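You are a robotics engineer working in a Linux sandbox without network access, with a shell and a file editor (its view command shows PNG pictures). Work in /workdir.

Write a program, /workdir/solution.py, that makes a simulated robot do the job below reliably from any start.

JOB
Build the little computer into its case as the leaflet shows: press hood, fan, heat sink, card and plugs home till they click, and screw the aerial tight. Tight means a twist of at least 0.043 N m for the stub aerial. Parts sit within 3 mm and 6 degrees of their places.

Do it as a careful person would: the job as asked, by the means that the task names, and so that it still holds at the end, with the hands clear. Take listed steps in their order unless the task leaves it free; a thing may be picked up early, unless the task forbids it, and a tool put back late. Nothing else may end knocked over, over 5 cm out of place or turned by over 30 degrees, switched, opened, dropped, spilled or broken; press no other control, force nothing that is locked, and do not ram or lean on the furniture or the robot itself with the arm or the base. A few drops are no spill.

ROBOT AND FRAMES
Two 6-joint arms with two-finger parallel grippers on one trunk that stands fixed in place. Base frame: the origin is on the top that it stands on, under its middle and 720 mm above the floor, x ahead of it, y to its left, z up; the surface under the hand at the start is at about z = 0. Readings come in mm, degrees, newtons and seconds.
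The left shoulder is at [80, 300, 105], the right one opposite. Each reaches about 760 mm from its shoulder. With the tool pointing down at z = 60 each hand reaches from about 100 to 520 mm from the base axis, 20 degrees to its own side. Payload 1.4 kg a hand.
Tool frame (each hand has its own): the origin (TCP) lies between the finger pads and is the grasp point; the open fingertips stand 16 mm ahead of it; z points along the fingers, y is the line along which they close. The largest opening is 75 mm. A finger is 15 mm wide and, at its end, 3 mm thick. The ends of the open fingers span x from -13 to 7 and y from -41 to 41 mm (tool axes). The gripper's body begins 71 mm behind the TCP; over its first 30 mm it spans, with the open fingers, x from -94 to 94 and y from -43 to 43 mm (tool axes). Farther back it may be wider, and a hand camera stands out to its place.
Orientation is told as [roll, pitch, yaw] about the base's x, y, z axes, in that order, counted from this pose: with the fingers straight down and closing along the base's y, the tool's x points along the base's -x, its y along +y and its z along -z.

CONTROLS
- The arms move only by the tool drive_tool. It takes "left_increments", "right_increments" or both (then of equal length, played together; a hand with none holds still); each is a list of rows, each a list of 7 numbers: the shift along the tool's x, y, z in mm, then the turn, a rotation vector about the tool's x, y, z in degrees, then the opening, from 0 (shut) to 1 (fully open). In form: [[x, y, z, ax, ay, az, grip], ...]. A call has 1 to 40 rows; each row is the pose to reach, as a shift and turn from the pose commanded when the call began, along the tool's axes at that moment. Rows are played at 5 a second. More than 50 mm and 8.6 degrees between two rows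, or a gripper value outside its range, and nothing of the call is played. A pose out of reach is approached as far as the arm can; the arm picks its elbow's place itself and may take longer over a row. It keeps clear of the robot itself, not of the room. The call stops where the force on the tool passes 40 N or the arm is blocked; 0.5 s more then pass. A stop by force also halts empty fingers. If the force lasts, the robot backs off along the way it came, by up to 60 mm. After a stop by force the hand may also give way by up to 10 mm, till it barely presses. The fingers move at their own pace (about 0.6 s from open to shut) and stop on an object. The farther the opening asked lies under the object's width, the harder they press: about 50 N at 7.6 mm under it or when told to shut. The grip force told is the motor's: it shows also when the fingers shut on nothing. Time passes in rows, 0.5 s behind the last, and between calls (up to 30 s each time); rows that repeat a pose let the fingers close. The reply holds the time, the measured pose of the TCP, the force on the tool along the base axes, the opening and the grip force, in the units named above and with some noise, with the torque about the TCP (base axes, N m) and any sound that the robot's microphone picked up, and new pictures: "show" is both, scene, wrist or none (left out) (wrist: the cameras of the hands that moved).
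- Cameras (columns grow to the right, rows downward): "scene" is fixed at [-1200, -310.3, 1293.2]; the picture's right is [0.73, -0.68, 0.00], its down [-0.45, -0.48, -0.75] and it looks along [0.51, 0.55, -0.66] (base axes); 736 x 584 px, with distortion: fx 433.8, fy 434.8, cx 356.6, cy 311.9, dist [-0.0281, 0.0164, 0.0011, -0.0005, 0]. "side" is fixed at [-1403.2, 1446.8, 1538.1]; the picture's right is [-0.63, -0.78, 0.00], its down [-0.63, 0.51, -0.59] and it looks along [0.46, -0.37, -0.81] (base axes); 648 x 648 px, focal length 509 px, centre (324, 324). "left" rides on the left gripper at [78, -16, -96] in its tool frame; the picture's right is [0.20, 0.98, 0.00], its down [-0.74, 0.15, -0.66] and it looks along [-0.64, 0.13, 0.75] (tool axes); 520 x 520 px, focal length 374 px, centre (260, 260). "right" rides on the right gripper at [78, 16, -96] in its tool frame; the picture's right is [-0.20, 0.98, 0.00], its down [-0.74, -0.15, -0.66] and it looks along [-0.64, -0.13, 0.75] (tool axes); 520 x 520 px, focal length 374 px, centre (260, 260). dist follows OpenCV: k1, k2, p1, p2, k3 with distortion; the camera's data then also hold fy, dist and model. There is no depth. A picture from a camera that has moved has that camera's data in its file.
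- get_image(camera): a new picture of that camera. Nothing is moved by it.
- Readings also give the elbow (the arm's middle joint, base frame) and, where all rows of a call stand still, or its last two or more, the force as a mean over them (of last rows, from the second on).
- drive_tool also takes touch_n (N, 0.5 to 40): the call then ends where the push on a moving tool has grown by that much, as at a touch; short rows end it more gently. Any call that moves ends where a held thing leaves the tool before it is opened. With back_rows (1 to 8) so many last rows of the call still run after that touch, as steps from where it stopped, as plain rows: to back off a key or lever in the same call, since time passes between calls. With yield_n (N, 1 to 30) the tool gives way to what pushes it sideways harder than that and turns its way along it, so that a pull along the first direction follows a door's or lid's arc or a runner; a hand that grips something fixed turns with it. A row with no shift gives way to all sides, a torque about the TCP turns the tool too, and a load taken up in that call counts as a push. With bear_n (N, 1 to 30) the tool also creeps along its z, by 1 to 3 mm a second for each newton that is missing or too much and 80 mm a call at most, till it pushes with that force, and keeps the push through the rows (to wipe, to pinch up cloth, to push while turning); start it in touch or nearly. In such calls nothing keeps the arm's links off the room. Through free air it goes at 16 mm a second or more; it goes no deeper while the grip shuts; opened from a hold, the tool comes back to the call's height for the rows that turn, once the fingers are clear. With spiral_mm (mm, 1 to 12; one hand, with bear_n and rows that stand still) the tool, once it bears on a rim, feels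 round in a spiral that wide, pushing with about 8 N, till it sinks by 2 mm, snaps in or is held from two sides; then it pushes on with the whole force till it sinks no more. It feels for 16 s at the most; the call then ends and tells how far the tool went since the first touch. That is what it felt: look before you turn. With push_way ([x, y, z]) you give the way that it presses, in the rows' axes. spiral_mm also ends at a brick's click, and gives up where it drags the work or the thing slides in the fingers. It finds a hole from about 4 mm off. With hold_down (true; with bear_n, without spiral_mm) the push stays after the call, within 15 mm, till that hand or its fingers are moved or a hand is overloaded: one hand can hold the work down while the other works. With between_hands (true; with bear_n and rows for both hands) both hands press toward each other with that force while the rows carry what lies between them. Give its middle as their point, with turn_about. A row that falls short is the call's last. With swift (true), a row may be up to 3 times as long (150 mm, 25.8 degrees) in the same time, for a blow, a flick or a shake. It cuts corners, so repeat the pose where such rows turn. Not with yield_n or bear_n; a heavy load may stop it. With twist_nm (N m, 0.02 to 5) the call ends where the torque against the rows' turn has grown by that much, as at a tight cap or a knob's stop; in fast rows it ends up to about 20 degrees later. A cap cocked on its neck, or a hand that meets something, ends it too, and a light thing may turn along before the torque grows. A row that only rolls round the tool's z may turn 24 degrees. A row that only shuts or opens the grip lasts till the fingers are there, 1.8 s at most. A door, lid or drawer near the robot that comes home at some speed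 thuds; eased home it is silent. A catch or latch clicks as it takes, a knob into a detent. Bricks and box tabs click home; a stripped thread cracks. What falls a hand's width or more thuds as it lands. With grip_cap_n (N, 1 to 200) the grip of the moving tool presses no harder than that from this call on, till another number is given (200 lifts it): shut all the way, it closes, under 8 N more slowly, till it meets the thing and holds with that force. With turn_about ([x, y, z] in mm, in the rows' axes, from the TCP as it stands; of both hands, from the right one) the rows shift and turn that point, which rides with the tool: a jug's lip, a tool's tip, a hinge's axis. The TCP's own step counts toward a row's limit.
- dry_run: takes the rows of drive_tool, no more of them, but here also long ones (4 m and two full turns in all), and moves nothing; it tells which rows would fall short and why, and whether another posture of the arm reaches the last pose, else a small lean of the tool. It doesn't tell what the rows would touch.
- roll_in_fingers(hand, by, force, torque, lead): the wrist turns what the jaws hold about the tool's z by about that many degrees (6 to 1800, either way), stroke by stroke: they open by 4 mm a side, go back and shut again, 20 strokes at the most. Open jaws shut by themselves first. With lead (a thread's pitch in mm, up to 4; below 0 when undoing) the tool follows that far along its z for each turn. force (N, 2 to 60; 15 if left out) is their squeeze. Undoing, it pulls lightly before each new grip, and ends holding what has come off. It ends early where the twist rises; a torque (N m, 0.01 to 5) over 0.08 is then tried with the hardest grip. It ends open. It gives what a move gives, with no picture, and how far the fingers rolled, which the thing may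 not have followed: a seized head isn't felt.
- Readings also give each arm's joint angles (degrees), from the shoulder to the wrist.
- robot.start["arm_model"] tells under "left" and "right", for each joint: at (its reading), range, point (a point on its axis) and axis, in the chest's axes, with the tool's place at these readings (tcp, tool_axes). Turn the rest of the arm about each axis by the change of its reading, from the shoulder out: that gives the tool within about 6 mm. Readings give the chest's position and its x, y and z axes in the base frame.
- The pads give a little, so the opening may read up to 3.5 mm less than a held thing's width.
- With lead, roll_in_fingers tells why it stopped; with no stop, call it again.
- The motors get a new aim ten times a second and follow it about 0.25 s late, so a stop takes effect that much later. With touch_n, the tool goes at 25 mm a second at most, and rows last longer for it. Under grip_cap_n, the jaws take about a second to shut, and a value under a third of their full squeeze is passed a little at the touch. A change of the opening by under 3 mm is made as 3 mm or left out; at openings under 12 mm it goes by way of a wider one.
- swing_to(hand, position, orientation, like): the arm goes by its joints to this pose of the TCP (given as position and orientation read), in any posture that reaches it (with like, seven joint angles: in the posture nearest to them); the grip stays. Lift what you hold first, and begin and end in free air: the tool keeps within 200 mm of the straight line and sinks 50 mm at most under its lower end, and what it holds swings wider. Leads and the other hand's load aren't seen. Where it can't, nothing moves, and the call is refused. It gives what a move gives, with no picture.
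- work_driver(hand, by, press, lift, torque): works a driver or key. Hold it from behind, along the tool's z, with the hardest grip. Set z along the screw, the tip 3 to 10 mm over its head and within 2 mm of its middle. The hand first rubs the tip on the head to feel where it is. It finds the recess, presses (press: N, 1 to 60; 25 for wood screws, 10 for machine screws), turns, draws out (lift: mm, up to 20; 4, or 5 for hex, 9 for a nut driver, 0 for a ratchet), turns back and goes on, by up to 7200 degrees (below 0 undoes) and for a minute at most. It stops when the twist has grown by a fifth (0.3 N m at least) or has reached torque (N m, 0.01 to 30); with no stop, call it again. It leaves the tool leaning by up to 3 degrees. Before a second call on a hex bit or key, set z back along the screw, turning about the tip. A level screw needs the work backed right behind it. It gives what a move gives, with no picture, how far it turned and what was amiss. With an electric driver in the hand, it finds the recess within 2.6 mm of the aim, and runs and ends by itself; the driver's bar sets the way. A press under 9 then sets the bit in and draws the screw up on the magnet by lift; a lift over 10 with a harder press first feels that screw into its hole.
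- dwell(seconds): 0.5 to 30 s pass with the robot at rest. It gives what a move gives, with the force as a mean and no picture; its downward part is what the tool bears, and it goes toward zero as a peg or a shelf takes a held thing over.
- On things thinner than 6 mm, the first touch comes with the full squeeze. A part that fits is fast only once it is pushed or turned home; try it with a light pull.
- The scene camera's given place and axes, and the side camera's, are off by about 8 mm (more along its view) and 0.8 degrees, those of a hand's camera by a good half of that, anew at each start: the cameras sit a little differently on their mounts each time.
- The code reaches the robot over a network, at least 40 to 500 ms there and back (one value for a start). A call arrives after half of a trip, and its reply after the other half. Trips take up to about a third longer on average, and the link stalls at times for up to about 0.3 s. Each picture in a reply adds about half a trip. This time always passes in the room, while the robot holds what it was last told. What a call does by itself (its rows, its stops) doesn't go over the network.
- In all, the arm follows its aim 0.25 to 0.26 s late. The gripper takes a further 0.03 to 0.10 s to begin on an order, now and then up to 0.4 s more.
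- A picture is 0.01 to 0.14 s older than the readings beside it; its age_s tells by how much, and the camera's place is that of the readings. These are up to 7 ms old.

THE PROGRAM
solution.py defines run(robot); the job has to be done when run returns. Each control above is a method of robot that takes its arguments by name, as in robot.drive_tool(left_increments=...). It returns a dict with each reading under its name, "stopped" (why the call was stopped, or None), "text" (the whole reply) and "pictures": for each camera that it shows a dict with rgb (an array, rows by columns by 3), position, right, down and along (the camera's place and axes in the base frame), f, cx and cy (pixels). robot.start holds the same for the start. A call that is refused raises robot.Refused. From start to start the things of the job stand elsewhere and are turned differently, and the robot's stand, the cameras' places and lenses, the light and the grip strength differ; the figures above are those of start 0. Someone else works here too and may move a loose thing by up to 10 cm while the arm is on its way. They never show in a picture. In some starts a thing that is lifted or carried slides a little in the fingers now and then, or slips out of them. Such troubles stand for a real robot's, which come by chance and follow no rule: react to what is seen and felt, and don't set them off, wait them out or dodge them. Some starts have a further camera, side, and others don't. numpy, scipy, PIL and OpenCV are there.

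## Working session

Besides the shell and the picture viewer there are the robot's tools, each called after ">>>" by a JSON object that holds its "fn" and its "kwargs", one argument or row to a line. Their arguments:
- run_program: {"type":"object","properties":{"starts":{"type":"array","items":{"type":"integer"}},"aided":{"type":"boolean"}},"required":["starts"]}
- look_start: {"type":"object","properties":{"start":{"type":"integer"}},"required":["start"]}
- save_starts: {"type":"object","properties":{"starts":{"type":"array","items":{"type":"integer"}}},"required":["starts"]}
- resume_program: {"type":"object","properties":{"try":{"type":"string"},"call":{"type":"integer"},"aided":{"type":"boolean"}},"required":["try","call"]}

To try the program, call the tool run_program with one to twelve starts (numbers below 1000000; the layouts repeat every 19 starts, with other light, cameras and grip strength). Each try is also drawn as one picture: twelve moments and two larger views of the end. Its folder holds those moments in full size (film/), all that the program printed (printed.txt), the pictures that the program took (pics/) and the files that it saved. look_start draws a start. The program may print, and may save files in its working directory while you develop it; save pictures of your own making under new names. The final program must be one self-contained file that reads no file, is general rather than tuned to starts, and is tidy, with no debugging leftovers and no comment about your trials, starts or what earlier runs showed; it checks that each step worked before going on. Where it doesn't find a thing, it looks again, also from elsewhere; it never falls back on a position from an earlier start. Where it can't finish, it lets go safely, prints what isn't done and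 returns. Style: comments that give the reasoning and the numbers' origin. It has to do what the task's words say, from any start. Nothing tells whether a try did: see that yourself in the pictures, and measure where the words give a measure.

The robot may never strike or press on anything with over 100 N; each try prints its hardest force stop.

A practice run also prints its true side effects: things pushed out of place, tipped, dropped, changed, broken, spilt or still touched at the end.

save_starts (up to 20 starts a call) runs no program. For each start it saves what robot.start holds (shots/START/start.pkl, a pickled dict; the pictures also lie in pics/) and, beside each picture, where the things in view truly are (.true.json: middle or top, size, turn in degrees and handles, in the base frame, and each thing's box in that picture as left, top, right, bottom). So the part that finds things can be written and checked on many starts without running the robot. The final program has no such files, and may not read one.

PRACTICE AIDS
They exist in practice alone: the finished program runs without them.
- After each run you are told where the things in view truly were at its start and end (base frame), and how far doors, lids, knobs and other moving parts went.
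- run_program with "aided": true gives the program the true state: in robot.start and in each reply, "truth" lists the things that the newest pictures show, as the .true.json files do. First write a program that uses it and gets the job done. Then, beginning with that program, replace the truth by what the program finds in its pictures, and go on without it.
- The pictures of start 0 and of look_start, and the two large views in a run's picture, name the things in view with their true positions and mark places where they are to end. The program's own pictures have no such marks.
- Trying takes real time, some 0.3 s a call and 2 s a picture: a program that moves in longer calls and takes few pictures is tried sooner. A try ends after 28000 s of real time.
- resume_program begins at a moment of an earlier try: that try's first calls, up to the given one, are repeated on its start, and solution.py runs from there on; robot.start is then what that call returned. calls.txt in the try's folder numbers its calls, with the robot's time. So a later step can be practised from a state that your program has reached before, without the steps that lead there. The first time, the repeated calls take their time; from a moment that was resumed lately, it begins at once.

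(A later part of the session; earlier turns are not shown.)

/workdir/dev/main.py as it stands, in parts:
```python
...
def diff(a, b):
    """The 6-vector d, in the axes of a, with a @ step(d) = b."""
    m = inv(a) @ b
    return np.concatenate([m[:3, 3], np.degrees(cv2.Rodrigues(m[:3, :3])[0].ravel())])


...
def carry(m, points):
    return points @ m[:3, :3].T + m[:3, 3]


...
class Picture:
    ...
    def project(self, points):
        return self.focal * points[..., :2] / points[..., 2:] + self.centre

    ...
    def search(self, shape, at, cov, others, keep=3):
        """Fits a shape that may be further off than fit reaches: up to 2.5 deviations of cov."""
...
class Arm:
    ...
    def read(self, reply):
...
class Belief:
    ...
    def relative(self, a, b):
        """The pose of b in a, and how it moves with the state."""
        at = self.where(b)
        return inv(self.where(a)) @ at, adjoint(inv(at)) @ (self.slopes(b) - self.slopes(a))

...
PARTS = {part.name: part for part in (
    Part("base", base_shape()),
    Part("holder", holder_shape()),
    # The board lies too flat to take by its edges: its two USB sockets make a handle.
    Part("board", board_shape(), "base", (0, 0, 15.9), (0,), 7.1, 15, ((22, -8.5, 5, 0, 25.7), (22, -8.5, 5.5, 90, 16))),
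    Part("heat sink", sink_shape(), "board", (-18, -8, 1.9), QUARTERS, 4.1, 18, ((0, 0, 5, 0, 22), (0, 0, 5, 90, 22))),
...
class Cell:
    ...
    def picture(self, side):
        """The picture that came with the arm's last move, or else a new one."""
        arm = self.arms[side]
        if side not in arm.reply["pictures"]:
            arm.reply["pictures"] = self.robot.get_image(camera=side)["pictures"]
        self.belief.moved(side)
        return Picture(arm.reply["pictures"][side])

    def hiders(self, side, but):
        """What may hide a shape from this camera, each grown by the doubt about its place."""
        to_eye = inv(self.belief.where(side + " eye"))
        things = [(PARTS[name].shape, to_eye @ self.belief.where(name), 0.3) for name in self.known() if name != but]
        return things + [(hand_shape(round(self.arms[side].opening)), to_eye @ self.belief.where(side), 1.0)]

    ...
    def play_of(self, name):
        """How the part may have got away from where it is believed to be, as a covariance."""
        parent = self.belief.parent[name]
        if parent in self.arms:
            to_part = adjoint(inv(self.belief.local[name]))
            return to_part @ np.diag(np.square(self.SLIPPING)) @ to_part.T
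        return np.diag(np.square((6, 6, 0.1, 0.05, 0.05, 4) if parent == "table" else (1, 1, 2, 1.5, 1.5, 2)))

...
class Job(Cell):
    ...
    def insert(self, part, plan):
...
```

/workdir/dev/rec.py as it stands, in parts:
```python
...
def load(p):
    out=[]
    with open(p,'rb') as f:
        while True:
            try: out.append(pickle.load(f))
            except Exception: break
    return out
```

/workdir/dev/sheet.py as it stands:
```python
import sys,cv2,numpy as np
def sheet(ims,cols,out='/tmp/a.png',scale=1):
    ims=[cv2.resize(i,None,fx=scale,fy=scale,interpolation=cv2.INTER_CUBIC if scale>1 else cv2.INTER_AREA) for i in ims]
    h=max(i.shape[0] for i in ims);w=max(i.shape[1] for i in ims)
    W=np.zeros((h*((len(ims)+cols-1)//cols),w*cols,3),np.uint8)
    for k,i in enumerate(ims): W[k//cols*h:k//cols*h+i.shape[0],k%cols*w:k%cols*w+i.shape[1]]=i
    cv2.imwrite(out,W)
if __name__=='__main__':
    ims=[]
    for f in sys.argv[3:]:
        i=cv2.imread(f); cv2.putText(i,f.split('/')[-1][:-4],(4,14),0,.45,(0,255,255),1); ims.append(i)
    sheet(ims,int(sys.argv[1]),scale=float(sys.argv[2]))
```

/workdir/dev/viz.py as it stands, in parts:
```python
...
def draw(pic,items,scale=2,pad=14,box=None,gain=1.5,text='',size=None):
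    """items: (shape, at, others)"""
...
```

>>> {"fn": "run_program", "kwargs": {
  "starts": [0,2,4,15],
  "aided": true
}}

```text
start 0: the program crashed; ended at 1 s after 1 calls; force stops 0; side effects: none; picture: runs/010_start0/film.png
truly, at the start (base frame, mm): case base middle [347.0, 18.0, 12.0], turned -91.0 degrees; computer board middle [77.0, 140.0, 9.0], turned 129.0 degrees; heat sink middle [415.0, 247.0, 9.0], turned -121.0 degrees; servo card middle [214.0, 29.0, 13.0], turned 20.0 degrees; case hood middle [297.0, 203.0, 22.0], turned 93.0 degrees; cooling fan middle [159.0, -54.0, 8.0], turned -70.0 degrees; stub aerial middle [311.0, -218.0, 58.0], turned -99.0 degrees; trackball receiver middle [272.0, -209.0, 37.0], turned -99.0 degrees; memory stick middle [281.0, -154.0, 41.0], turned -99.0 degrees; wrist rest middle [307.0, 430.0, 12.0], turned 0.0 degrees; plug holder middle [296.0, -185.0, 11.0], turned -99.0 degrees; small dish middle [232.0, 345.0, 11.0], turned -90.0 degrees; trackball ball middle [221.0, -330.0, 25.0], turned 10.0 degrees; small dish middle [221.0, -330.0, 11.0], turned -92.0 degrees; leaflet middle [533.0, -109.0, 118.0], turned -90.0 degrees; key cap middle [347.0, 520.0, 8.0], turned -90.0 degrees
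truly, at the end (base frame, mm): case base middle [347.0, 18.0, 12.0], turned -91.0 degrees; computer board middle [77.0, 140.0, 9.0], turned 129.0 degrees; heat sink middle [415.0, 247.0, 9.0], turned -121.0 degrees; servo card middle [214.0, 29.0, 13.0], turned 20.0 degrees; case hood middle [297.0, 203.0, 22.0], turned 93.0 degrees; cooling fan middle [159.0, -54.0, 8.0], turned -70.0 degrees; stub aerial middle [311.0, -218.0, 58.0], turned -99.0 degrees; trackball receiver middle [272.0, -209.0, 37.0], turned -99.0 degrees; memory stick middle [281.0, -154.0, 41.0], turned -99.0 degrees; wrist rest middle [307.0, 430.0, 12.0], turned 0.0 degrees; plug holder middle [296.0, -185.0, 11.0], turned -99.0 degrees; small dish middle [232.0, 345.0, 11.0], turned -90.0 degrees; trackball ball middle [221.0, -330.0, 25.0], turned 10.0 degrees; small dish middle [221.0, -330.0, 11.0], turned -92.0 degrees; leaflet middle [533.0, -109.0, 118.0], turned -90.0 degrees; key cap middle [347.0, 520.0, 8.0], turned -90.0 degrees
Traceback (most recent call last):
  File "solution.py", line 5, in run
    aided_survey(job); save(job,'survey')
    ~~~~~~~~~~~~^^^^^
  File "/workdir/dev/hooks.py", line 65, in aided_survey
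    for side in job.arms: job.play(side,[job.PARKED])
                          ~~~~~~~~^^^^^^^^^^^^^^^^^^^
  File "/workdir/dev/main.py", line 897, in play
    if not arm.follow(way + list(last), **options):
           ~~~~~~~~~~^^^^^^^^^^^^^^^^^^^^^^^^^^^^^
  File "/workdir/dev/main.py", line 603, in follow
    if not self.drive([self.forward(joints) for joints in way], **options):
           ~~~~~~~~~~^^^^^^^^^^^^^^^^^^^^^^^^^^^^^^^^^^^^^^^^^^^^^^^^^^^^^
  File "/workdir/dev/main.py", line 572, in drive
    self.read(self.robot.drive_tool(**{self.side + "_increments": rows}, **options))
              ~~~~~~~~~~~~~~~~~~~~~^^^^^^^^^^^^^^^^^^^^^^^^^^^^^^^^^^^^^^^^^^^^^^^^
  File "/workdir/dev/hooks.py", line 18, in call
    r=fn(**kw); s.last=r; e=extra(r) if 'text' in r else []
  File "/workdir/dev/rec.py", line 12, in call
    r=fn(**kw); s.n+=1; s.put(n,kw,r); return r
Refused: 1.0013333333333332 is not a number from 0 to 1

start 2: the program ran to its end; ended at 91 s after 38 calls; force stops 0; side effects: none; picture: runs/010_start2/film.png
truly, at the start (base frame, mm): case base middle [305.0, 17.0, 12.0], turned -1.0 degrees; computer board middle [170.0, 184.0, 9.0], turned -71.0 degrees; heat sink middle [117.0, 58.0, 9.0], turned -34.0 degrees; servo card middle [350.0, -176.0, 13.0], turned 155.0 degrees; case hood middle [450.0, 308.0, 22.0], turned 88.0 degrees; cooling fan middle [216.0, -222.0, 8.0], turned -62.0 degrees; stub aerial middle [255.0, -139.0, 58.0], turned -85.0 degrees; trackball receiver middle [215.0, -141.0, 37.0], turned -85.0 degrees; memory stick middle [210.0, -85.0, 41.0], turned -85.0 degrees; trackball ball middle [347.0, -312.0, 25.0], turned -2.0 degrees; small dish middle [347.0, -312.0, 11.0], turned -104.0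 degrees; small dish middle [232.0, 395.0, 11.0], turned -90.0 degrees; wrist rest middle [307.0, 480.0, 12.0], turned 0.0 degrees; plug holder middle [233.0, -111.0, 11.0], turned -85.0 degrees; key cap middle [347.0, 570.0, 8.0], turned -90.0 degrees; leaflet middle [589.0, 7.0, 118.0], turned -96.0 degrees
truly, at the end (base frame, mm): case base middle [305.0, 17.0, 12.0], turned -1.0 degrees; computer board middle [304.0, 17.0, 25.0], turned -2.0 degrees; heat sink middle [286.0, 9.0, 27.0], turned -1.0 degrees; servo card middle [350.0, -176.0, 13.0], turned 155.0 degrees; case hood middle [450.0, 308.0, 22.0], turned 88.0 degrees; cooling fan middle [216.0, -222.0, 8.0], turned -62.0 degrees; stub aerial middle [255.0, -139.0, 58.0], turned -85.0 degrees; trackball receiver middle [215.0, -141.0, 37.0], turned -85.0 degrees; memory stick middle [210.0, -85.0, 41.0], turned -85.0 degrees; plug holder middle [233.0, -111.0, 11.0], turned -85.0 degrees; trackball ball middle [347.0, -312.0, 25.0], turned -2.0 degrees; small dish middle [347.0, -312.0, 11.0], turned -104.0 degrees; leaflet middle [589.0, 7.0, 118.0], turned -96.0 degrees; small dish middle [232.0, 395.0, 11.0], turned -90.0 degrees
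board True [ 0.5 -0.1  0.2  0.3 -0.   0. ] 
heat sink True [ 0.   0.   0.7 -0.2 -0.1  0.3] 28
no plan card

start 4: the program ran to its end; ended at 180 s after 72 calls; force stops 1, the hardest at 40 N; side effects: pc hood is still touched; picture: runs/010_start4/film.png
truly, at the start (base frame, mm): case base middle [152.0, -57.0, 12.0], turned 107.0 degrees; computer board middle [205.0, 189.0, 9.0], turned 73.0 degrees; heat sink middle [318.0, 150.0, 9.0], turned -54.0 degrees; servo card middle [314.0, 73.0, 13.0], turned 52.0 degrees; case hood middle [390.0, 264.0, 22.0], turned 69.0 degrees; cooling fan middle [335.0, -31.0, 8.0], turned 18.0 degrees; stub aerial middle [325.0, -169.0, 58.0], turned -96.0 degrees; trackball receiver middle [285.0, -162.0, 37.0], turned -96.0 degrees; memory stick middle [291.0, -107.0, 41.0], turned -96.0 degrees; trackball ball middle [337.0, -336.0, 25.0], turned -6.0 degrees; small dish middle [337.0, -336.0, 11.0], turned -108.0 degrees; wrist rest middle [307.0, 380.0, 12.0], turned 0.0 degrees; small dish middle [232.0, 295.0, 11.0], turned -90.0 degrees; key cap middle [347.0, 470.0, 8.0], turned -90.0 degrees; leaflet middle [548.0, -141.0, 118.0], turned -79.0 degrees; plug holder middle [308.0, -137.0, 11.0], turned -96.0 degrees
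truly, at the end (base frame, mm): case base middle [336.0, -25.0, 43.0], turned -163.0 degrees; computer board middle [338.0, -25.0, 55.0], turned -163.0 degrees; heat sink middle [353.0, -12.0, 55.0], turned 18.0 degrees; servo card middle [352.0, -34.0, 59.0], turned 17.0 degrees; case hood middle [339.0, -25.0, 63.0], turned -163.0 degrees; cooling fan middle [335.0, -31.0, 8.0], turned 18.0 degrees; stub aerial middle [351.0, -176.0, 58.0], turned -125.0 degrees; trackball receiver middle [319.0, -152.0, 37.0], turned -124.0 degrees; memory stick middle [355.0, -109.0, 40.0], turned -124.0 degrees; plug holder middle [352.0, -141.0, 11.0], turned -125.0 degrees; trackball ball middle [337.0, -336.0, 25.0], turned -6.0 degrees; small dish middle [337.0, -336.0, 11.0], turned -108.0 degrees; leaflet middle [548.0, -141.0, 118.0], turned -79.0 degrees; small dish middle [232.0, 295.0, 11.0], turned -90.0 degrees; wrist rest middle [307.0, 380.0, 12.0], turned 0.0 degrees
board True [-0.3  0.2  0.4 -0.3 -0.4  0.2] 
heat sink True [ 0.5  0.2 -0.2 -0.3 -0.4  0.4] 28
card True [-2.5  7.2 -6.6 15.3 -2.5  2.1] 28
hood True [ -1.3  -0.9 -21.3  -0.5  -0.9   0.3] 28
trouble fan the fan is not where it was

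start 15: the program ran to its end; ended at 68 s after 25 calls; force stops 0; side effects: none; picture: runs/010_start15/film.png
truly, at the start (base frame, mm): case base middle [338.0, -267.0, 12.0], turned -100.0 degrees; computer board middle [94.0, -101.0, 9.0], turned -136.0 degrees; heat sink middle [345.0, -384.0, 9.0], turned 60.0 degrees; servo card middle [341.0, -448.0, 13.0], turned 144.0 degrees; case hood middle [349.0, -32.0, 22.0], turned -69.0 degrees; cooling fan middle [210.0, -206.0, 8.0], turned -173.0 degrees; stub aerial middle [279.0, -473.0, 58.0], turned -91.0 degrees; trackball receiver middle [239.0, -470.0, 37.0], turned -91.0 degrees; memory stick middle [241.0, -414.0, 41.0], turned -91.0 degrees; resin ball middle [427.0, 335.0, 33.0], turned -90.0 degrees; trackball ball middle [149.0, -539.0, 25.0], turned 2.0 degrees; small dish middle [149.0, -539.0, 11.0], turned -100.0 degrees; ball rest middle [427.0, 335.0, 6.0], turned -90.0 degrees; key cap middle [347.0, 270.0, 8.0], turned -90.0 degrees; key cap middle [347.0, 335.0, 8.0], turned -90.0 degrees; wrist rest middle [307.0, 180.0, 12.0], turned 0.0 degrees
truly, at the end (base frame, mm): case base middle [338.0, -267.0, 12.0], turned -100.0 degrees; computer board middle [338.0, -267.0, 25.0], turned -100.0 degrees; heat sink middle [370.0, -437.0, 9.0], turned 57.0 degrees; servo card middle [341.0, -448.0, 13.0], turned 144.0 degrees; case hood middle [349.0, -32.0, 22.0], turned -69.0 degrees; cooling fan middle [210.0, -206.0, 8.0], turned -173.0 degrees; stub aerial middle [279.0, -473.0, 58.0], turned -91.0 degrees; memory stick middle [241.0, -414.0, 41.0], turned -91.0 degrees; plug holder middle [260.0, -442.0, 11.0], turned -91.0 degrees; switch board middle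 [222.0, 295.0, 7.0], turned -90.0 degrees; key cap middle [347.0, 335.0, 8.0], turned -90.0 degrees; key cap middle [347.0, 270.0, 8.0], turned -90.0 degrees; trackball base middle [311.0, 480.0, 36.0], turned -90.0 degrees; resin ball middle [427.0, 335.0, 33.0], turned -90.0 degrees; ball rest middle [427.0, 335.0, 6.0], turned -90.0 degrees; wrist rest middle [307.0, 180.0, 12.0], turned 0.0 degrees
board True [ 0.5  0.2  0.8  1.2 -0.1 -0.4] 
trouble heat sink the heat sink is not where it was
```

```bash
cd /workdir/runs/010_start4; grep -v '^   see' verbose.txt | cut -c1-220 | head -90
```

```text
STATE 10 survey t 26.7 cpu 2.0
PART board [('left', 16, 0, 16.0), ('left', 25.7, 0, 15.0), ('left', 16, 0, 11.6), ('left', 25.7, 0, 10.2)]
  hover [  7.28   6.95 -62.74  -0.74   0.04   1.66] [ 0.3  -0.63  1.3   0.05  1.24 -1.91]
  hover [ 2.69  1.5  -0.09 -0.56 -0.14  0.15] [ 0.18 -0.69  0.6  -0.02  0.5   0.02]
  hover [-0.14 -0.34  0.2   0.02  0.13  0.03] [ 0.07  0.18 -0.09  0.02 -0.04  0.02]
  down [ 0.33 -0.23  0.2  -0.07  0.08 -0.05] [ 0.05  0.09 -0.08  0.17 -0.16  0.15] [1.6, -0.5, 2.8]
  lifted 15.2 [-0.13 -0.18  0.43 -0.02  0.21 -0.08] [-0.23 -1.09  0.89 -0.45 -0.27 -0.12]
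STATE 16 boar_picked t 38.1 cpu 3.1
  offset board [ 1.11  2.4  70.98 -0.43  1.15 -0.92] [] [ 0.3  -0.53  0.47  0.32 -0.08  0.1 ] [0.6, -0.3, 1.9] 42.0
  offset board [-0.14 -2.37  9.91 -0.99 -0.05  0.34] [] [-0.1  -0.1  -0.05 -0.11  0.47  0.01] [0.0, -0.6, 1.5] 44.7
  offset board [ 0.45  0.16 10.01 -0.28 -0.02 -0.1 ] [] [ 0.04 -0.13  0.26 -0.21  0.1  -0.06] [1.0, -0.1, 2.0] 47.0
  offset board [ 0.24  0.32  0.65 -0.42  0.17  0.05] [] [ 0.04 -0.13  0.26 -0.21  0.1  -0.06] [1.0, -1.7, 8.2] 49.7
STATE 20 boar_in t 49.7 cpu 4.6
  offset board [-0.26  0.17  0.35 -0.34 -0.41  0.16] [] [-0.34  0.48  1.07 -1.14 -0.48 -0.18] [0.0, 0.3, -2.8] 53.0
board True [-0.3  0.2  0.4 -0.3 -0.4  0.2] 
STATE 22 boar_done t 53.0 cpu 4.9
PART heat sink [('left', 22, 180, 15.0), ('left', 22, 90, 15.0), ('left', 22, 270, 11.8), ('left', 22, 180, 11.0)]
  hover [ -3.26  -1.51 -59.58   0.14   0.38  -1.2 ] [ 0.3   0.02 -0.1   0.35  0.47  1.02]
  hover [-2.2  -0.06 -1.9  -0.13 -0.15  0.56] [ 0.41  0.08 -0.6   0.11 -0.09 -0.22]
  hover [ 1.58  0.2   1.33  0.34  0.17 -0.01] [-0.24  0.08  0.3  -0.07 -0.24 -0.29]
  down [ 0.25  1.09  0.15  0.02  0.24 -0.11] [-0.08  0.37 -0.48  0.46 -0.12 -0.1 ] [0.6, 0.1, 1.8]
  lifted 21.4 [-0.16 -0.51  0.5  -0.41 -0.15 -0.45] [-0.25  0.06  0.16 -0.19 -0.26 -0.05]
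STATE 28 heat_picked t 66.6 cpu 6.3
  offset heat sink [ 0.33 -4.34 61.35 -0.37 -1.59 -1.85] [] [ 0.76 -0.39  1.02 -0.45 -0.11  0.05] [-2.0, 6.3, -2.8] 70.6
  offset heat sink [-0.05  6.97 11.15  0.42 -0.27  0.88] [] [-0.54 -0.47 -0.06  0.04  0.38 -0.06] [1.4, -0.3, 1.6] 73.3
  offset heat sink [-1.13  0.24  5.92  0.01  0.35 -0.26] [] [ 0.04  0.08  0.36 -0.18  0.1  -0.27] [-0.4, 2.1, 0.6] 75.7
  offset heat sink [ 0.01 -0.74  8.05 -0.17 -0.37  0.1 ] [] [ 0.01 -0.36  0.43 -0.3  -0.17  0.15] [0.7, -0.3, 1.7] 78.0
  offset heat sink [ 0.31 -0.09  7.35 -0.05  0.22 -0.  ] [] [ 0.02  0.34 -0.48  0.26 -0.03  0.03] [-0.1, 0.5, 1.4] 80.4
  offset heat sink [ 0.01 -0.22  0.67 -0.13  0.25  0.07] [] [ 0.02  0.34 -0.48  0.26 -0.03  0.03] [1.7, -4.0, 8.6] 83.2
STATE 34 heat_in t 83.2 cpu 8.9
  offset heat sink [ 0.02 -0.23  0.45 -0.09 -0.35  0.07] [] [ 0.02  0.34 -0.48  0.26 -0.03  0.03] [1.4, -5.4, 11.9] 86.1
   [36 drive_tool t=88.9] None ['heard: snap']
  offset heat sink [-0.13 -0.2  -0.19 -0.13 -0.44  0.15] [] [ 0.02  0.34 -0.48  0.26 -0.03  0.03] [1.9, -4.3, 19.5] 88.9
  offset heat sink [-0.09 -0.25 -0.3  -0.28 -0.44  0.08] [] [ 0.02  0.34 -0.48  0.26 -0.03  0.03] [1.2, -2.7, 26.7] 91.7
  offset heat sink [ 0.52  0.2  -0.22 -0.26 -0.36  0.41] [] [-0.2   0.91  5.8  -6.76 -0.44 -0.1 ] [-2.6, 6.0, 2.0] 95.0
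heat sink True [ 0.5  0.2 -0.2 -0.3 -0.4  0.4] 28
STATE 39 heat_done t 95.0 cpu 10.5
PART card [('left', 33, 180, 14.9), ('left', 4.7, 180, 14.0), ('left', 4.7, 0, 14.0), ('left', 4.7, 180, 13.3)]
  hover [ -2.35   3.66 -31.01  -1.51   2.93   0.5 ] [-0.17  3.2   0.22 -1.03  1.14  0.15]
  hover [-0.56 -1.46  1.26 -0.7   0.16  0.33] [ 0.56  0.54 -0.44  0.17  0.7   0.24]
  down [ 0.99 -1.    0.2  -0.5   0.1   0.32] [ 0.26  0.05 -0.05  0.2   0.29 -0.08] [0.0, -0.5, 2.2]
  lifted 32.0 [ 0.34 -1.4  -1.54  1.72  0.54  0.56] [-0.01  0.16  0.57 -0.42 -0.09 -0.01]
STATE 44 card_picked t 105.3 cpu 11.3
  offset card [ 1.46  2.34 57.85  2.86 -0.39  1.59] [] [ 0.33 -1.55  0.45 -0.01 -0.15  0.11] [0.7, -2.0, 1.9] 110.9
  offset card [ 1.11 -1.01 -0.99  2.59  0.16  0.34] [] [-0.27  1.14 -0.37 -0.01  0.2  -0.06] [-0.3, -0.4, 1.7] 113.7
  offset card [ 1.23  0.56  7.27  0.9  -0.11  0.06] [] [ 0.02  0.29  0.03 -0.31  0.26  0.06] [0.5, -0.2, 2.4] 116.0
  offset card [-0.1  -0.45  8.7  -0.33  0.24  0.13] [] [ 0.05  0.31 -0.29  0.25  0.03  0.13] [0.3, 0.0, 2.5] 118.2
  offset card [ -1.9    1.05 -14.11  14.33   0.06   0.62] [] [ 0.05  0.31 -0.29  0.25  0.03  0.13] [0.2, -2.9, 8.2] 120.7
STATE 49 card_in t 120.7 cpu 12.8
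  offset card [ -1.85   2.12 -11.03  11.61  -0.14   0.55] [] [ 0.05  0.31 -0.29  0.25  0.03  0.13] [-0.3, -1.7, 12.6] 123.3
  offset card [-1.93  4.27 -9.39 13.48 -1.02  0.31] [] [ 0.05  0.31 -0.29  0.25  0.03  0.13] [-0.5, -1.1, 21.0] 125.9
  offset card [-1.88  4.61 -8.87 13.47 -1.83  0.21] [] [ 0.05  0.31 -0.29  0.25  0.03  0.13] [-3.5, 0.1, 27.9] 128.6
   [53 drive_tool t=129.8] stopped in row 1 (left hand): the force on the tool passed its limit at 40 N (the readings are from after the stop); the commanded pose is now the measured one ['stops so far: 1, the hardest at
   [54 drive_tool t=131.3] None ['stops so far: 1, the hardest at 40 N']
  offset card [-2.47  7.16 -6.62 15.29 -2.47  2.14] [] [-0.24  0.38  0.78 -0.72 -0.28 -0.16] [-0.4, 1.1, -2.8] 131.3
card True [-2.5  7.2 -6.6 15.3 -2.5  2.1] 28
STATE 54 card_done t 131.3 cpu 13.9
PART hood [('left', 58.7, 0, 14.0), ('left', 58.7, 0, 12.3), ('left', 58.7, 0, 5.3)]
   [55 drive_tool t=135.5] None ['stops so far: 1, the hardest at 40 N']
  hover [ -1.61   6.86 -33.57  -0.24   0.98  -0.5 ] [-0.12  0.56 -0.71  0.29 -0.14 -0.05]
   [56 drive_tool t=137.6] None ['stops so far: 1, the hardest at 40 N']
  hover [-2.79 -0.27 -0.94 -0.07 -0.16  0.47] [ 0.38 -0.25  0.04  0.09 -0.1  -0.15]
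   [57 drive_tool t=139.7] None ['stops so far: 1, the hardest at 40 N']
  hover [-0.32 -0.58 -0.42  0.02  0.03 -0.21] [ 0.06 -0.07 -0.02  0.15  0.04  0.28]
   [58 drive_tool t=141.5] None ['stops so far: 1, the hardest at 40 N']
  down [-0.48 -1.03 -0.8   0.15  0.12 -0.16] [ 0.03 -0.07 -0.07  0.29 -0.24 -0.02] [0.1, -0.5, 2.0]
   [59 drive_tool t=143.7] None ['stops so far: 1, the hardest at 40 N']
   [60 drive_tool t=145.5] None ['stops so far: 1, the hardest at 40 N']
  lifted 58.1 [ 0.12 -0.01 -0.46  0.08  0.28 -0.12] [-0.03  0.57 -0.01  0.15 -0.17 -0.03]
STATE 60 hood_picked t 145.5 cpu 15.3
   [61 drive_tool t=150.6] None ['stops so far: 1, the hardest at 40 N']
  offset hood [ 4.02  1.32 57.35  0.17  0.61 -0.46] [] [ 0.49 -0.62  0.6   0.28  0.16  0.13] [0.3, -1.4, 1.7] 150.6
   [62 drive_tool t=153.2] None ['stops so far: 1, the hardest at 40 N']
  offset hood [-3.13 -3.89 11.65 -0.54  0.14  0.02] [] [-0.29  0.23 -0.32 -0.16  0.11 -0.21] [-0.2, -0.3, 1.6] 153.2
   [63 drive_tool t=155.4] None ['stops so far: 1, the hardest at 40 N']
  offset hood [-0.3  -0.62 11.78  0.14  0.    0.34] [] [-0.15 -0.    0.04 -0.02 -0.14  0.08] [1.4, -0.2, 1.7] 155.4
   [64 drive_tool t=157.7] None ['stops so far: 1, the hardest at 40 N']
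  offset hood [-0.78  0.39 12.34  0.12 -0.35  0.14] [] [-0.01  0.51 -0.69  0.48 -0.1   0.05] [0.5, -0.3, 1.8] 157.7
   [65 drive_tool t=160.0] None ['stops so far: 1, the hardest at 40 N']
  offset hood [-0.16 -0.53 11.   -0.13 -0.01 -0.01] [] [-0.    0.1   0.15 -0.22  0.15 -0.04] [1.0, 0.3, 1.5] 160.0
   [66 drive_tool t=162.7] None ['stops so far: 1, the hardest at 40 N']
  offset hood [ 0.48 -0.37  1.62 -0.2   0.13  0.13] [] [-0.    0.1   0.15 -0.22  0.15 -0.04] [0.9, -2.9, 7.7] 162.7
STATE 66 hood_in t 162.7 cpu 17.6
   [67 drive_tool t=165.5] None ['stops so far: 1, the hardest at 40 N']
  offset hood [ 0.56 -0.56  1.89 -0.37  0.21  0.38] [] [-0.    0.1   0.15 -0.22  0.15 -0.04] [1.2, -2.1, 12.5] 165.5
   [68 drive_tool t=168.3] None ['heard: snap', 'stops so far: 1, the hardest at 40 N']
  offset hood [ 4.53 -0.42  1.5  -0.56  0.27  0.15] [] [-0.    0.1   0.15 -0.22  0.15 -0.04] [0.5, -0.9, 20.5] 168.3
   [69 drive_tool t=171.1] None ['stops so far: 1, the hardest at 40 N']
  offset hood [ 0.64 -0.12  0.59 -0.61  0.18  0.19] [] [-0.    0.1   0.15 -0.22  0.15 -0.04] [-0.1, 2.9, 27.4] 171.1
   [70 drive_tool t=172.8] None ['stops so far: 1, the hardest at 40 N']
```

```bash
cd /workdir/runs/010_start4; grep -v '^   see' verbose.txt | grep -v "None \['stops so" | cut -c1-220 | tail -n +78; grep -n 'see 4[4-9]\|see 5[0-4]\|see 7[01]' verbose.txt | cut -c1-200; cd ov; python /workdir/dev/sheet.py 3 0.75 034.jpg 044.jpg 048.jpg 049.jpg 054.jpg 065.jpg 068.jpg 069.jpg 071.jpg
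```

```text
PART fan [('left', 34, 90, 13.0), ('left', 34, 270, 13.0), ('left', 34, 0, 10.1), ('left', 34, 180, 10.1)]
trouble fan the fan is not where it was
119:   see 44 card 0.69 px 624 innov [-0.16 -0.17 -0.28  0.05 -0.05  0.02] own [-0.07 -0.14 -0.21  0.03 -0.06  0.06] 0.08s 
122:   see 45 base 0.70 px 1059 innov [ 0.88  2.77  1.49  0.11 -0.21 -0.09] own [ 0.07  0.44  0.07 -0.   -0.05  0.02] 0.19s 
123:   see 45 board 0.67 px 1942 innov [-0.17  0.18 -0.58  0.13  0.04 -0.09] own [-0.01  0.02 -0.05  0.02  0.01 -0.01] 0.13s 
124:   see 45 card 0.76 px 624 innov [-0.06  0.02 -0.12  0.95 -0.13  0.02] own [ 0.    0.06 -0.14  0.88 -0.11  0.05] 0.02s 
126:   see 46 base 0.81 px 1458 innov [ 0.13  0.34  0.54 -0.11 -0.16  0.16] own [-0.3   0.61  0.03 -0.01 -0.02  0.16] 0.21s 
127:   see 46 board 0.58 px 2063 innov [-0.16  0.18 -0.66  0.14  0.11 -0.03] own [-0.01  0.02 -0.06  0.02  0.01 -0.  ] 0.11s 
128:   see 46 card 0.78 px 523 innov [ 0.54 -3.45 -5.18  2.36 -0.48  0.31] own [ 0.52 -3.45 -5.16  2.36 -0.5   0.32] 0.05s 
130:   see 47 base 0.80 px 1458 innov [ 0.35  0.03  0.42 -0.09 -0.16  0.03] own [-0.11  0.08  0.01 -0.01 -0.01 -0.  ] 0.04s 
131:   see 47 board 0.57 px 2036 innov [-0.14  0.18 -0.52  0.13  0.04 -0.03] own [-0.01  0.01 -0.04  0.02  0.01 -0.  ] 0.10s 
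132:   see 47 card 0.79 px 604 innov [ 0.08 -0.16 -0.44  0.65 -0.03  0.03] own [ 0.07 -0.16 -0.46  0.63 -0.03  0.02] 0.02s 
134:   see 48 base 0.79 px 1425 innov [ 0.1   0.11  0.34 -0.11 -0.05 -0.04] own [-0.05  0.09  0.01 -0.01 -0.01 -0.02] 0.04s 
135:   see 48 board 0.57 px 2037 innov [-0.11  0.19 -0.46  0.08  0.04 -0.03] own [-0.01  0.01 -0.04  0.01  0.01 -0.  ] 0.11s 
136:   see 48 card 0.80 px 602 innov [ 0.06 -0.37 -0.24 -0.42 -0.03  0.01] own [ 0.04 -0.38 -0.21 -0.38 -0.03  0.01] 0.02s 
138:   see 49 base 0.79 px 1750 innov [-0.1  -0.03  0.04 -0.04 -0.14 -0.01] own [-0.19  0.02  0.   -0.   -0.01 -0.01] 0.04s 
139:   see 49 board 0.53 px 2107 innov [-0.15  0.02 -0.55  0.07  0.06 -0.05] own [-0.01  0.   -0.04  0.01  0.01 -0.  ] 0.10s 
140:   see 49 card 0.71 px 264 innov [ 0.63  1.4  -5.77 14.14 -0.44  0.55] own [ 0.61  1.33 -5.87 14.24 -0.44  0.53] 0.04s 
143:   see 50 base 0.78 px 1761 innov [ 0.06 -0.5  -0.2   0.01 -0.2   0.16] own [-0.21 -0.26  0.    0.   -0.01  0.11] 0.05s 
144:   see 50 board 0.55 px 2227 innov [-0.08  0.67 -0.87  0.38  0.4  -0.18] own [-0.08  0.65 -0.86  0.38  0.4  -0.18] 0.11s 
145:   see 50 card 0.75 px 259 innov [-0.1   0.84  2.89 -3.56  0.1  -0.1 ] own [-0.12  0.82  2.82 -3.5   0.1  -0.12] 0.04s 
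147:   see 51 base 0.78 px 1760 innov [ 0.26 -0.09 -0.72  0.05 -0.22  0.07] own [-0.2  -0.07 -0.01  0.   -0.    0.05] 0.06s 
148:   see 51 board 0.51 px 2081 innov [-0.03 -0.18 -0.06 -0.1  -0.1   0.02] own [-0.01 -0.09 -0.03 -0.06 -0.05  0.01] 0.12s 
149:   see 51 card 0.69 px 350 innov [-0.35  2.47  1.3   1.7   0.36 -0.49] own [-0.3   2.49  1.3   1.67  0.33 -0.44] 0.04s 
151:   see 52 base 0.79 px 1726 innov [ 1.71  0.27 -1.87  0.03 -0.5  -0.02] own [ 0.09  0.16 -0.02 -0.   -0.01 -0.02] 0.04s 
152:   see 52 board 0.52 px 2030 innov [-0.01 -0.14 -0.18  0.01 -0.12  0.1 ] own [-0.   -0.04 -0.06  0.   -0.04  0.03] 0.10s 
153:   see 52 card 0.71 px 352 innov [-0.18  0.27  0.34 -0.43  0.2  -0.37] own [-0.15  0.28  0.35 -0.45  0.19 -0.35] 0.05s 
157:   see 54 base 0.67 px 1979 innov [-1.28 -1.08  3.26  0.2   0.43  0.11] own [ 0.32 -1.36  0.18  0.03 -0.01  0.1 ] 0.21s 
158:   see 54 board 0.61 px 1961 innov [-0.37 -0.18  0.35  0.11  0.04 -0.03] own [-0.09 -0.04  0.09  0.03  0.01 -0.01] 0.10s 
159:   see 54 card 0.59 px 512 innov [-3.36  4.16  5.99  1.61  0.1   1.6 ] own [-3.31  4.11  5.97  1.59  0.11  1.59] 0.04s 
221:   see 71 base 0.45 px 707 innov [ 0.52 -1.54  1.74 -0.3   0.08  0.16] own [ 0.39 -0.25  0.08 -0.08 -0.01  0.09] 0.16s 
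222:   see 71 hood 0.21 px 2218 innov [-1.54 -1.41 -3.77 -0.37  3.58  0.29] own [0. 0. 0. 0. 0. 0.] 0.20s FAIL
```

View /tmp/a.png

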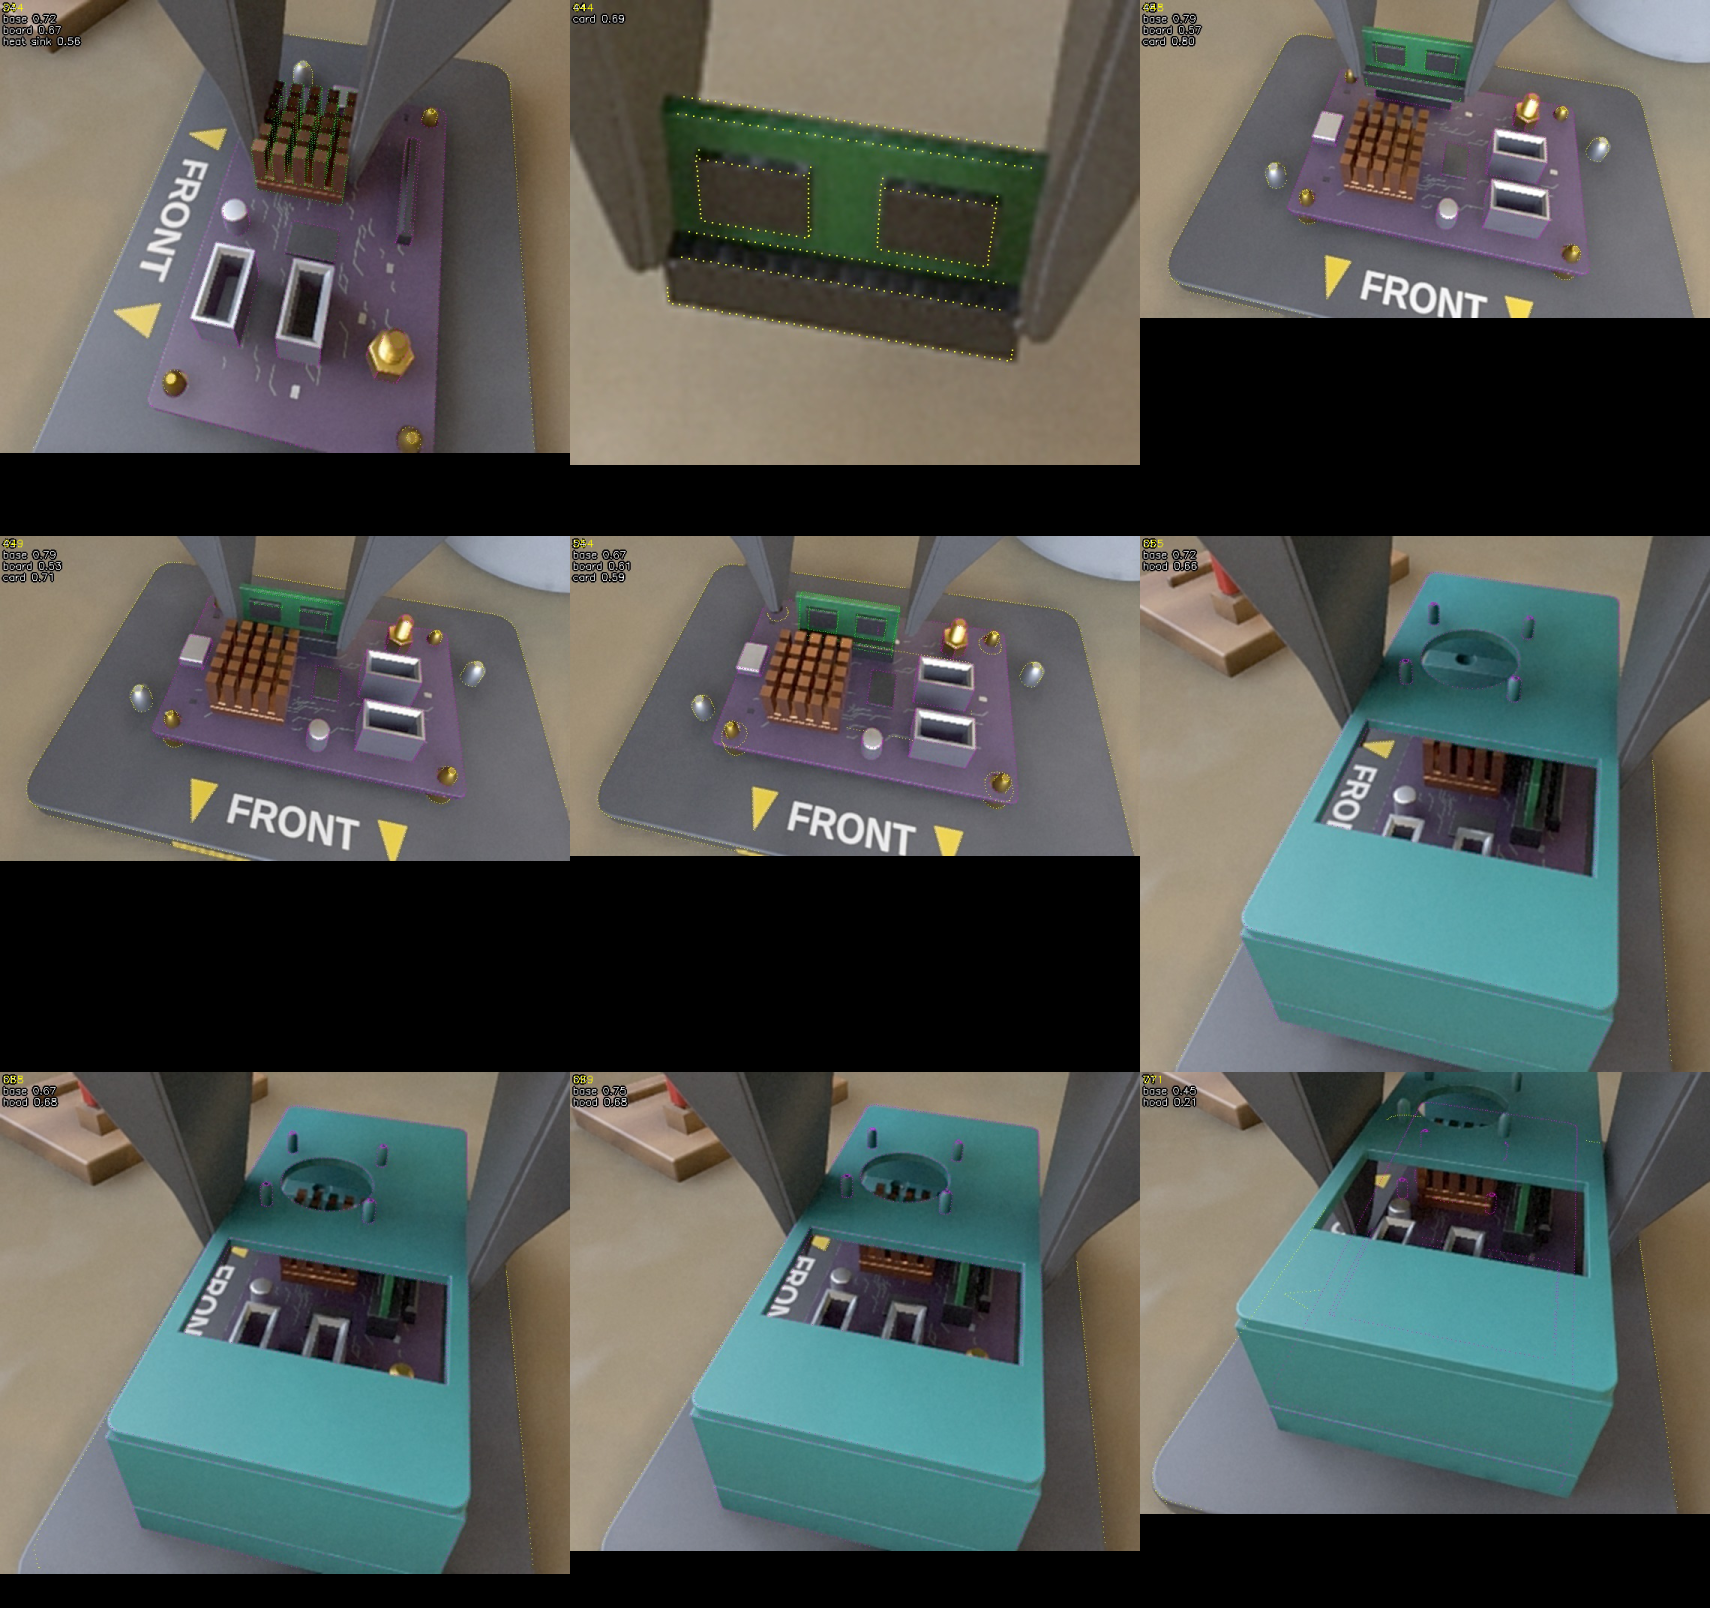

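```bash
cd /workdir/dev; cat > rp.py <<'EOF'
import sys,pickle,os; sys.path.insert(0,'/workdir/dev')
from viz import *; from rec import load
import main
def calls(run):
    L=load(f'/workdir/runs/{run}/log.pkl'); return [None]+[e for e in L[1:] if e[0]!='note'],L
def state(run,fn):
    job=Job.__new__(Job); job.__dict__.update(pickle.load(open(f'/workdir/runs/{run}/{fn}','rb'))); return job
def feed(job,side,rep):
    job.arms[side].read(rep); return job.picture(side)
EOF
python - <<'EOF'
from rp import *
C,L=calls('010_start4')
for n in list(range(34,40))+list(range(66,73)):
    r=C[n][2]; print(n,{k:v for k,v in C[n][1].items() if k in('bear_n',)},r['left_position'],r['left_ft_force'],r['left_opening'],r['left_finger_force'])
job=state('010_start4','state_044_card_picked.pkl'); B=job.belief; sh=PARTS['card'].shape
ims=[]
for n in (44,45,46,47,48):
    pic=feed(job,'left',C[n][2]); at,sl=B.relative('left eye','card'); cov=sl@B.cov@sl.T; oth=job.hiders('left','card')[-1:]
    f=pic.search(sh,at,cov+job.play_of('card')/200,oth,keep=2); w=pic.search(sh,at,cov+job.play_of('card'),oth)
    print(n,round(f.score,2),round(f.pixels),diff(at,f.at),'|',round(w.score,2),round(w.pixels),diff(at,w.at))
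    if n in(44,46,48):
        c=pic.project(carry(at,sh.middle)).astype(int); box=(c[0]-65,c[1]-50,c[0]+65,c[1]+50)
        ims+=[draw(pic,[(sh,f.at,oth)],box=box,scale=5,text=f'{n} tight'),draw(pic,[(sh,w.at,oth)],box=box,scale=5,text='wide')]
sheet(ims,2)
EOF
```

```text
34 {'bear_n': 4} [176.8, -60.1, 45.5] [1.7, -4.0, 8.6] 21.4 51.4
35 {'bear_n': 12} [176.6, -60.1, 44.7] [1.4, -5.4, 11.9] 21.4 51.1
36 {'bear_n': 20} [176.4, -60.1, 42.6] [1.9, -4.3, 19.5] 21.4 51.1
37 {'bear_n': 28} [175.6, -58.6, 40.4] [1.2, -2.7, 26.7] 21.4 50.9
38 {} [175.1, -60.9, 37.8] [0.2, -2.1, 24.7] 28.5 1.3
39 {} [176.1, -61.5, 40.3] [-2.6, 6.0, 2.0] 28.5 0.1
66 {'bear_n': 4} [164.2, -41.5, 55.3] [0.9, -2.9, 7.7] 58.1 50.3
67 {'bear_n': 12} [164.1, -41.6, 54.5] [1.2, -2.1, 12.5] 58.1 50.6
68 {'bear_n': 20} [164.3, -42.2, 52.7] [0.5, -0.9, 20.5] 58.1 50.8
69 {'bear_n': 28} [163.8, -41.8, 51.1] [-0.1, 2.9, 27.4] 58.1 50.6
70 {} [164.9, -44.0, 29.7] [0.0, -0.3, 17.0] 64.7 2.2
71 {} [165.6, -42.1, 31.2] [-2.9, 5.4, -2.2] 64.4 0.1
72 {} [336.9, -15.3, 63.6] [-8.4, 7.6, -12.1] 56.2 41.2
44 0.69 624 [-0.09 -0.08 -0.14  0.05 -0.07  0.04] | 0.7 619 [ 0.04 -1.05 -1.73  0.91 -0.64  0.42]
45 0.76 624 [-0.07  0.02 -0.12  0.95 -0.13  0.03] | 0.81 606 [ 0.39 -2.89 -4.82  3.15 -0.38  0.17]
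46 0.67 625 [-0.07  0.06 -0.08  1.06 -0.1   0.06] | 0.72 607 [ 0.53 -3.1  -5.15  3.37 -0.59  0.39]
47 0.74 625 [-0.09  0.14 -0.05  1.25 -0.09  0.03] | 0.78 606 [ 0.38 -2.56 -4.43  3.36 -0.4   0.19]
48 0.75 624 [-0.05 -0.17 -0.21  0.73 -0.14  0.03] | 0.8 606 [ 0.5  -3.35 -5.34  2.98 -0.43  0.17]
```

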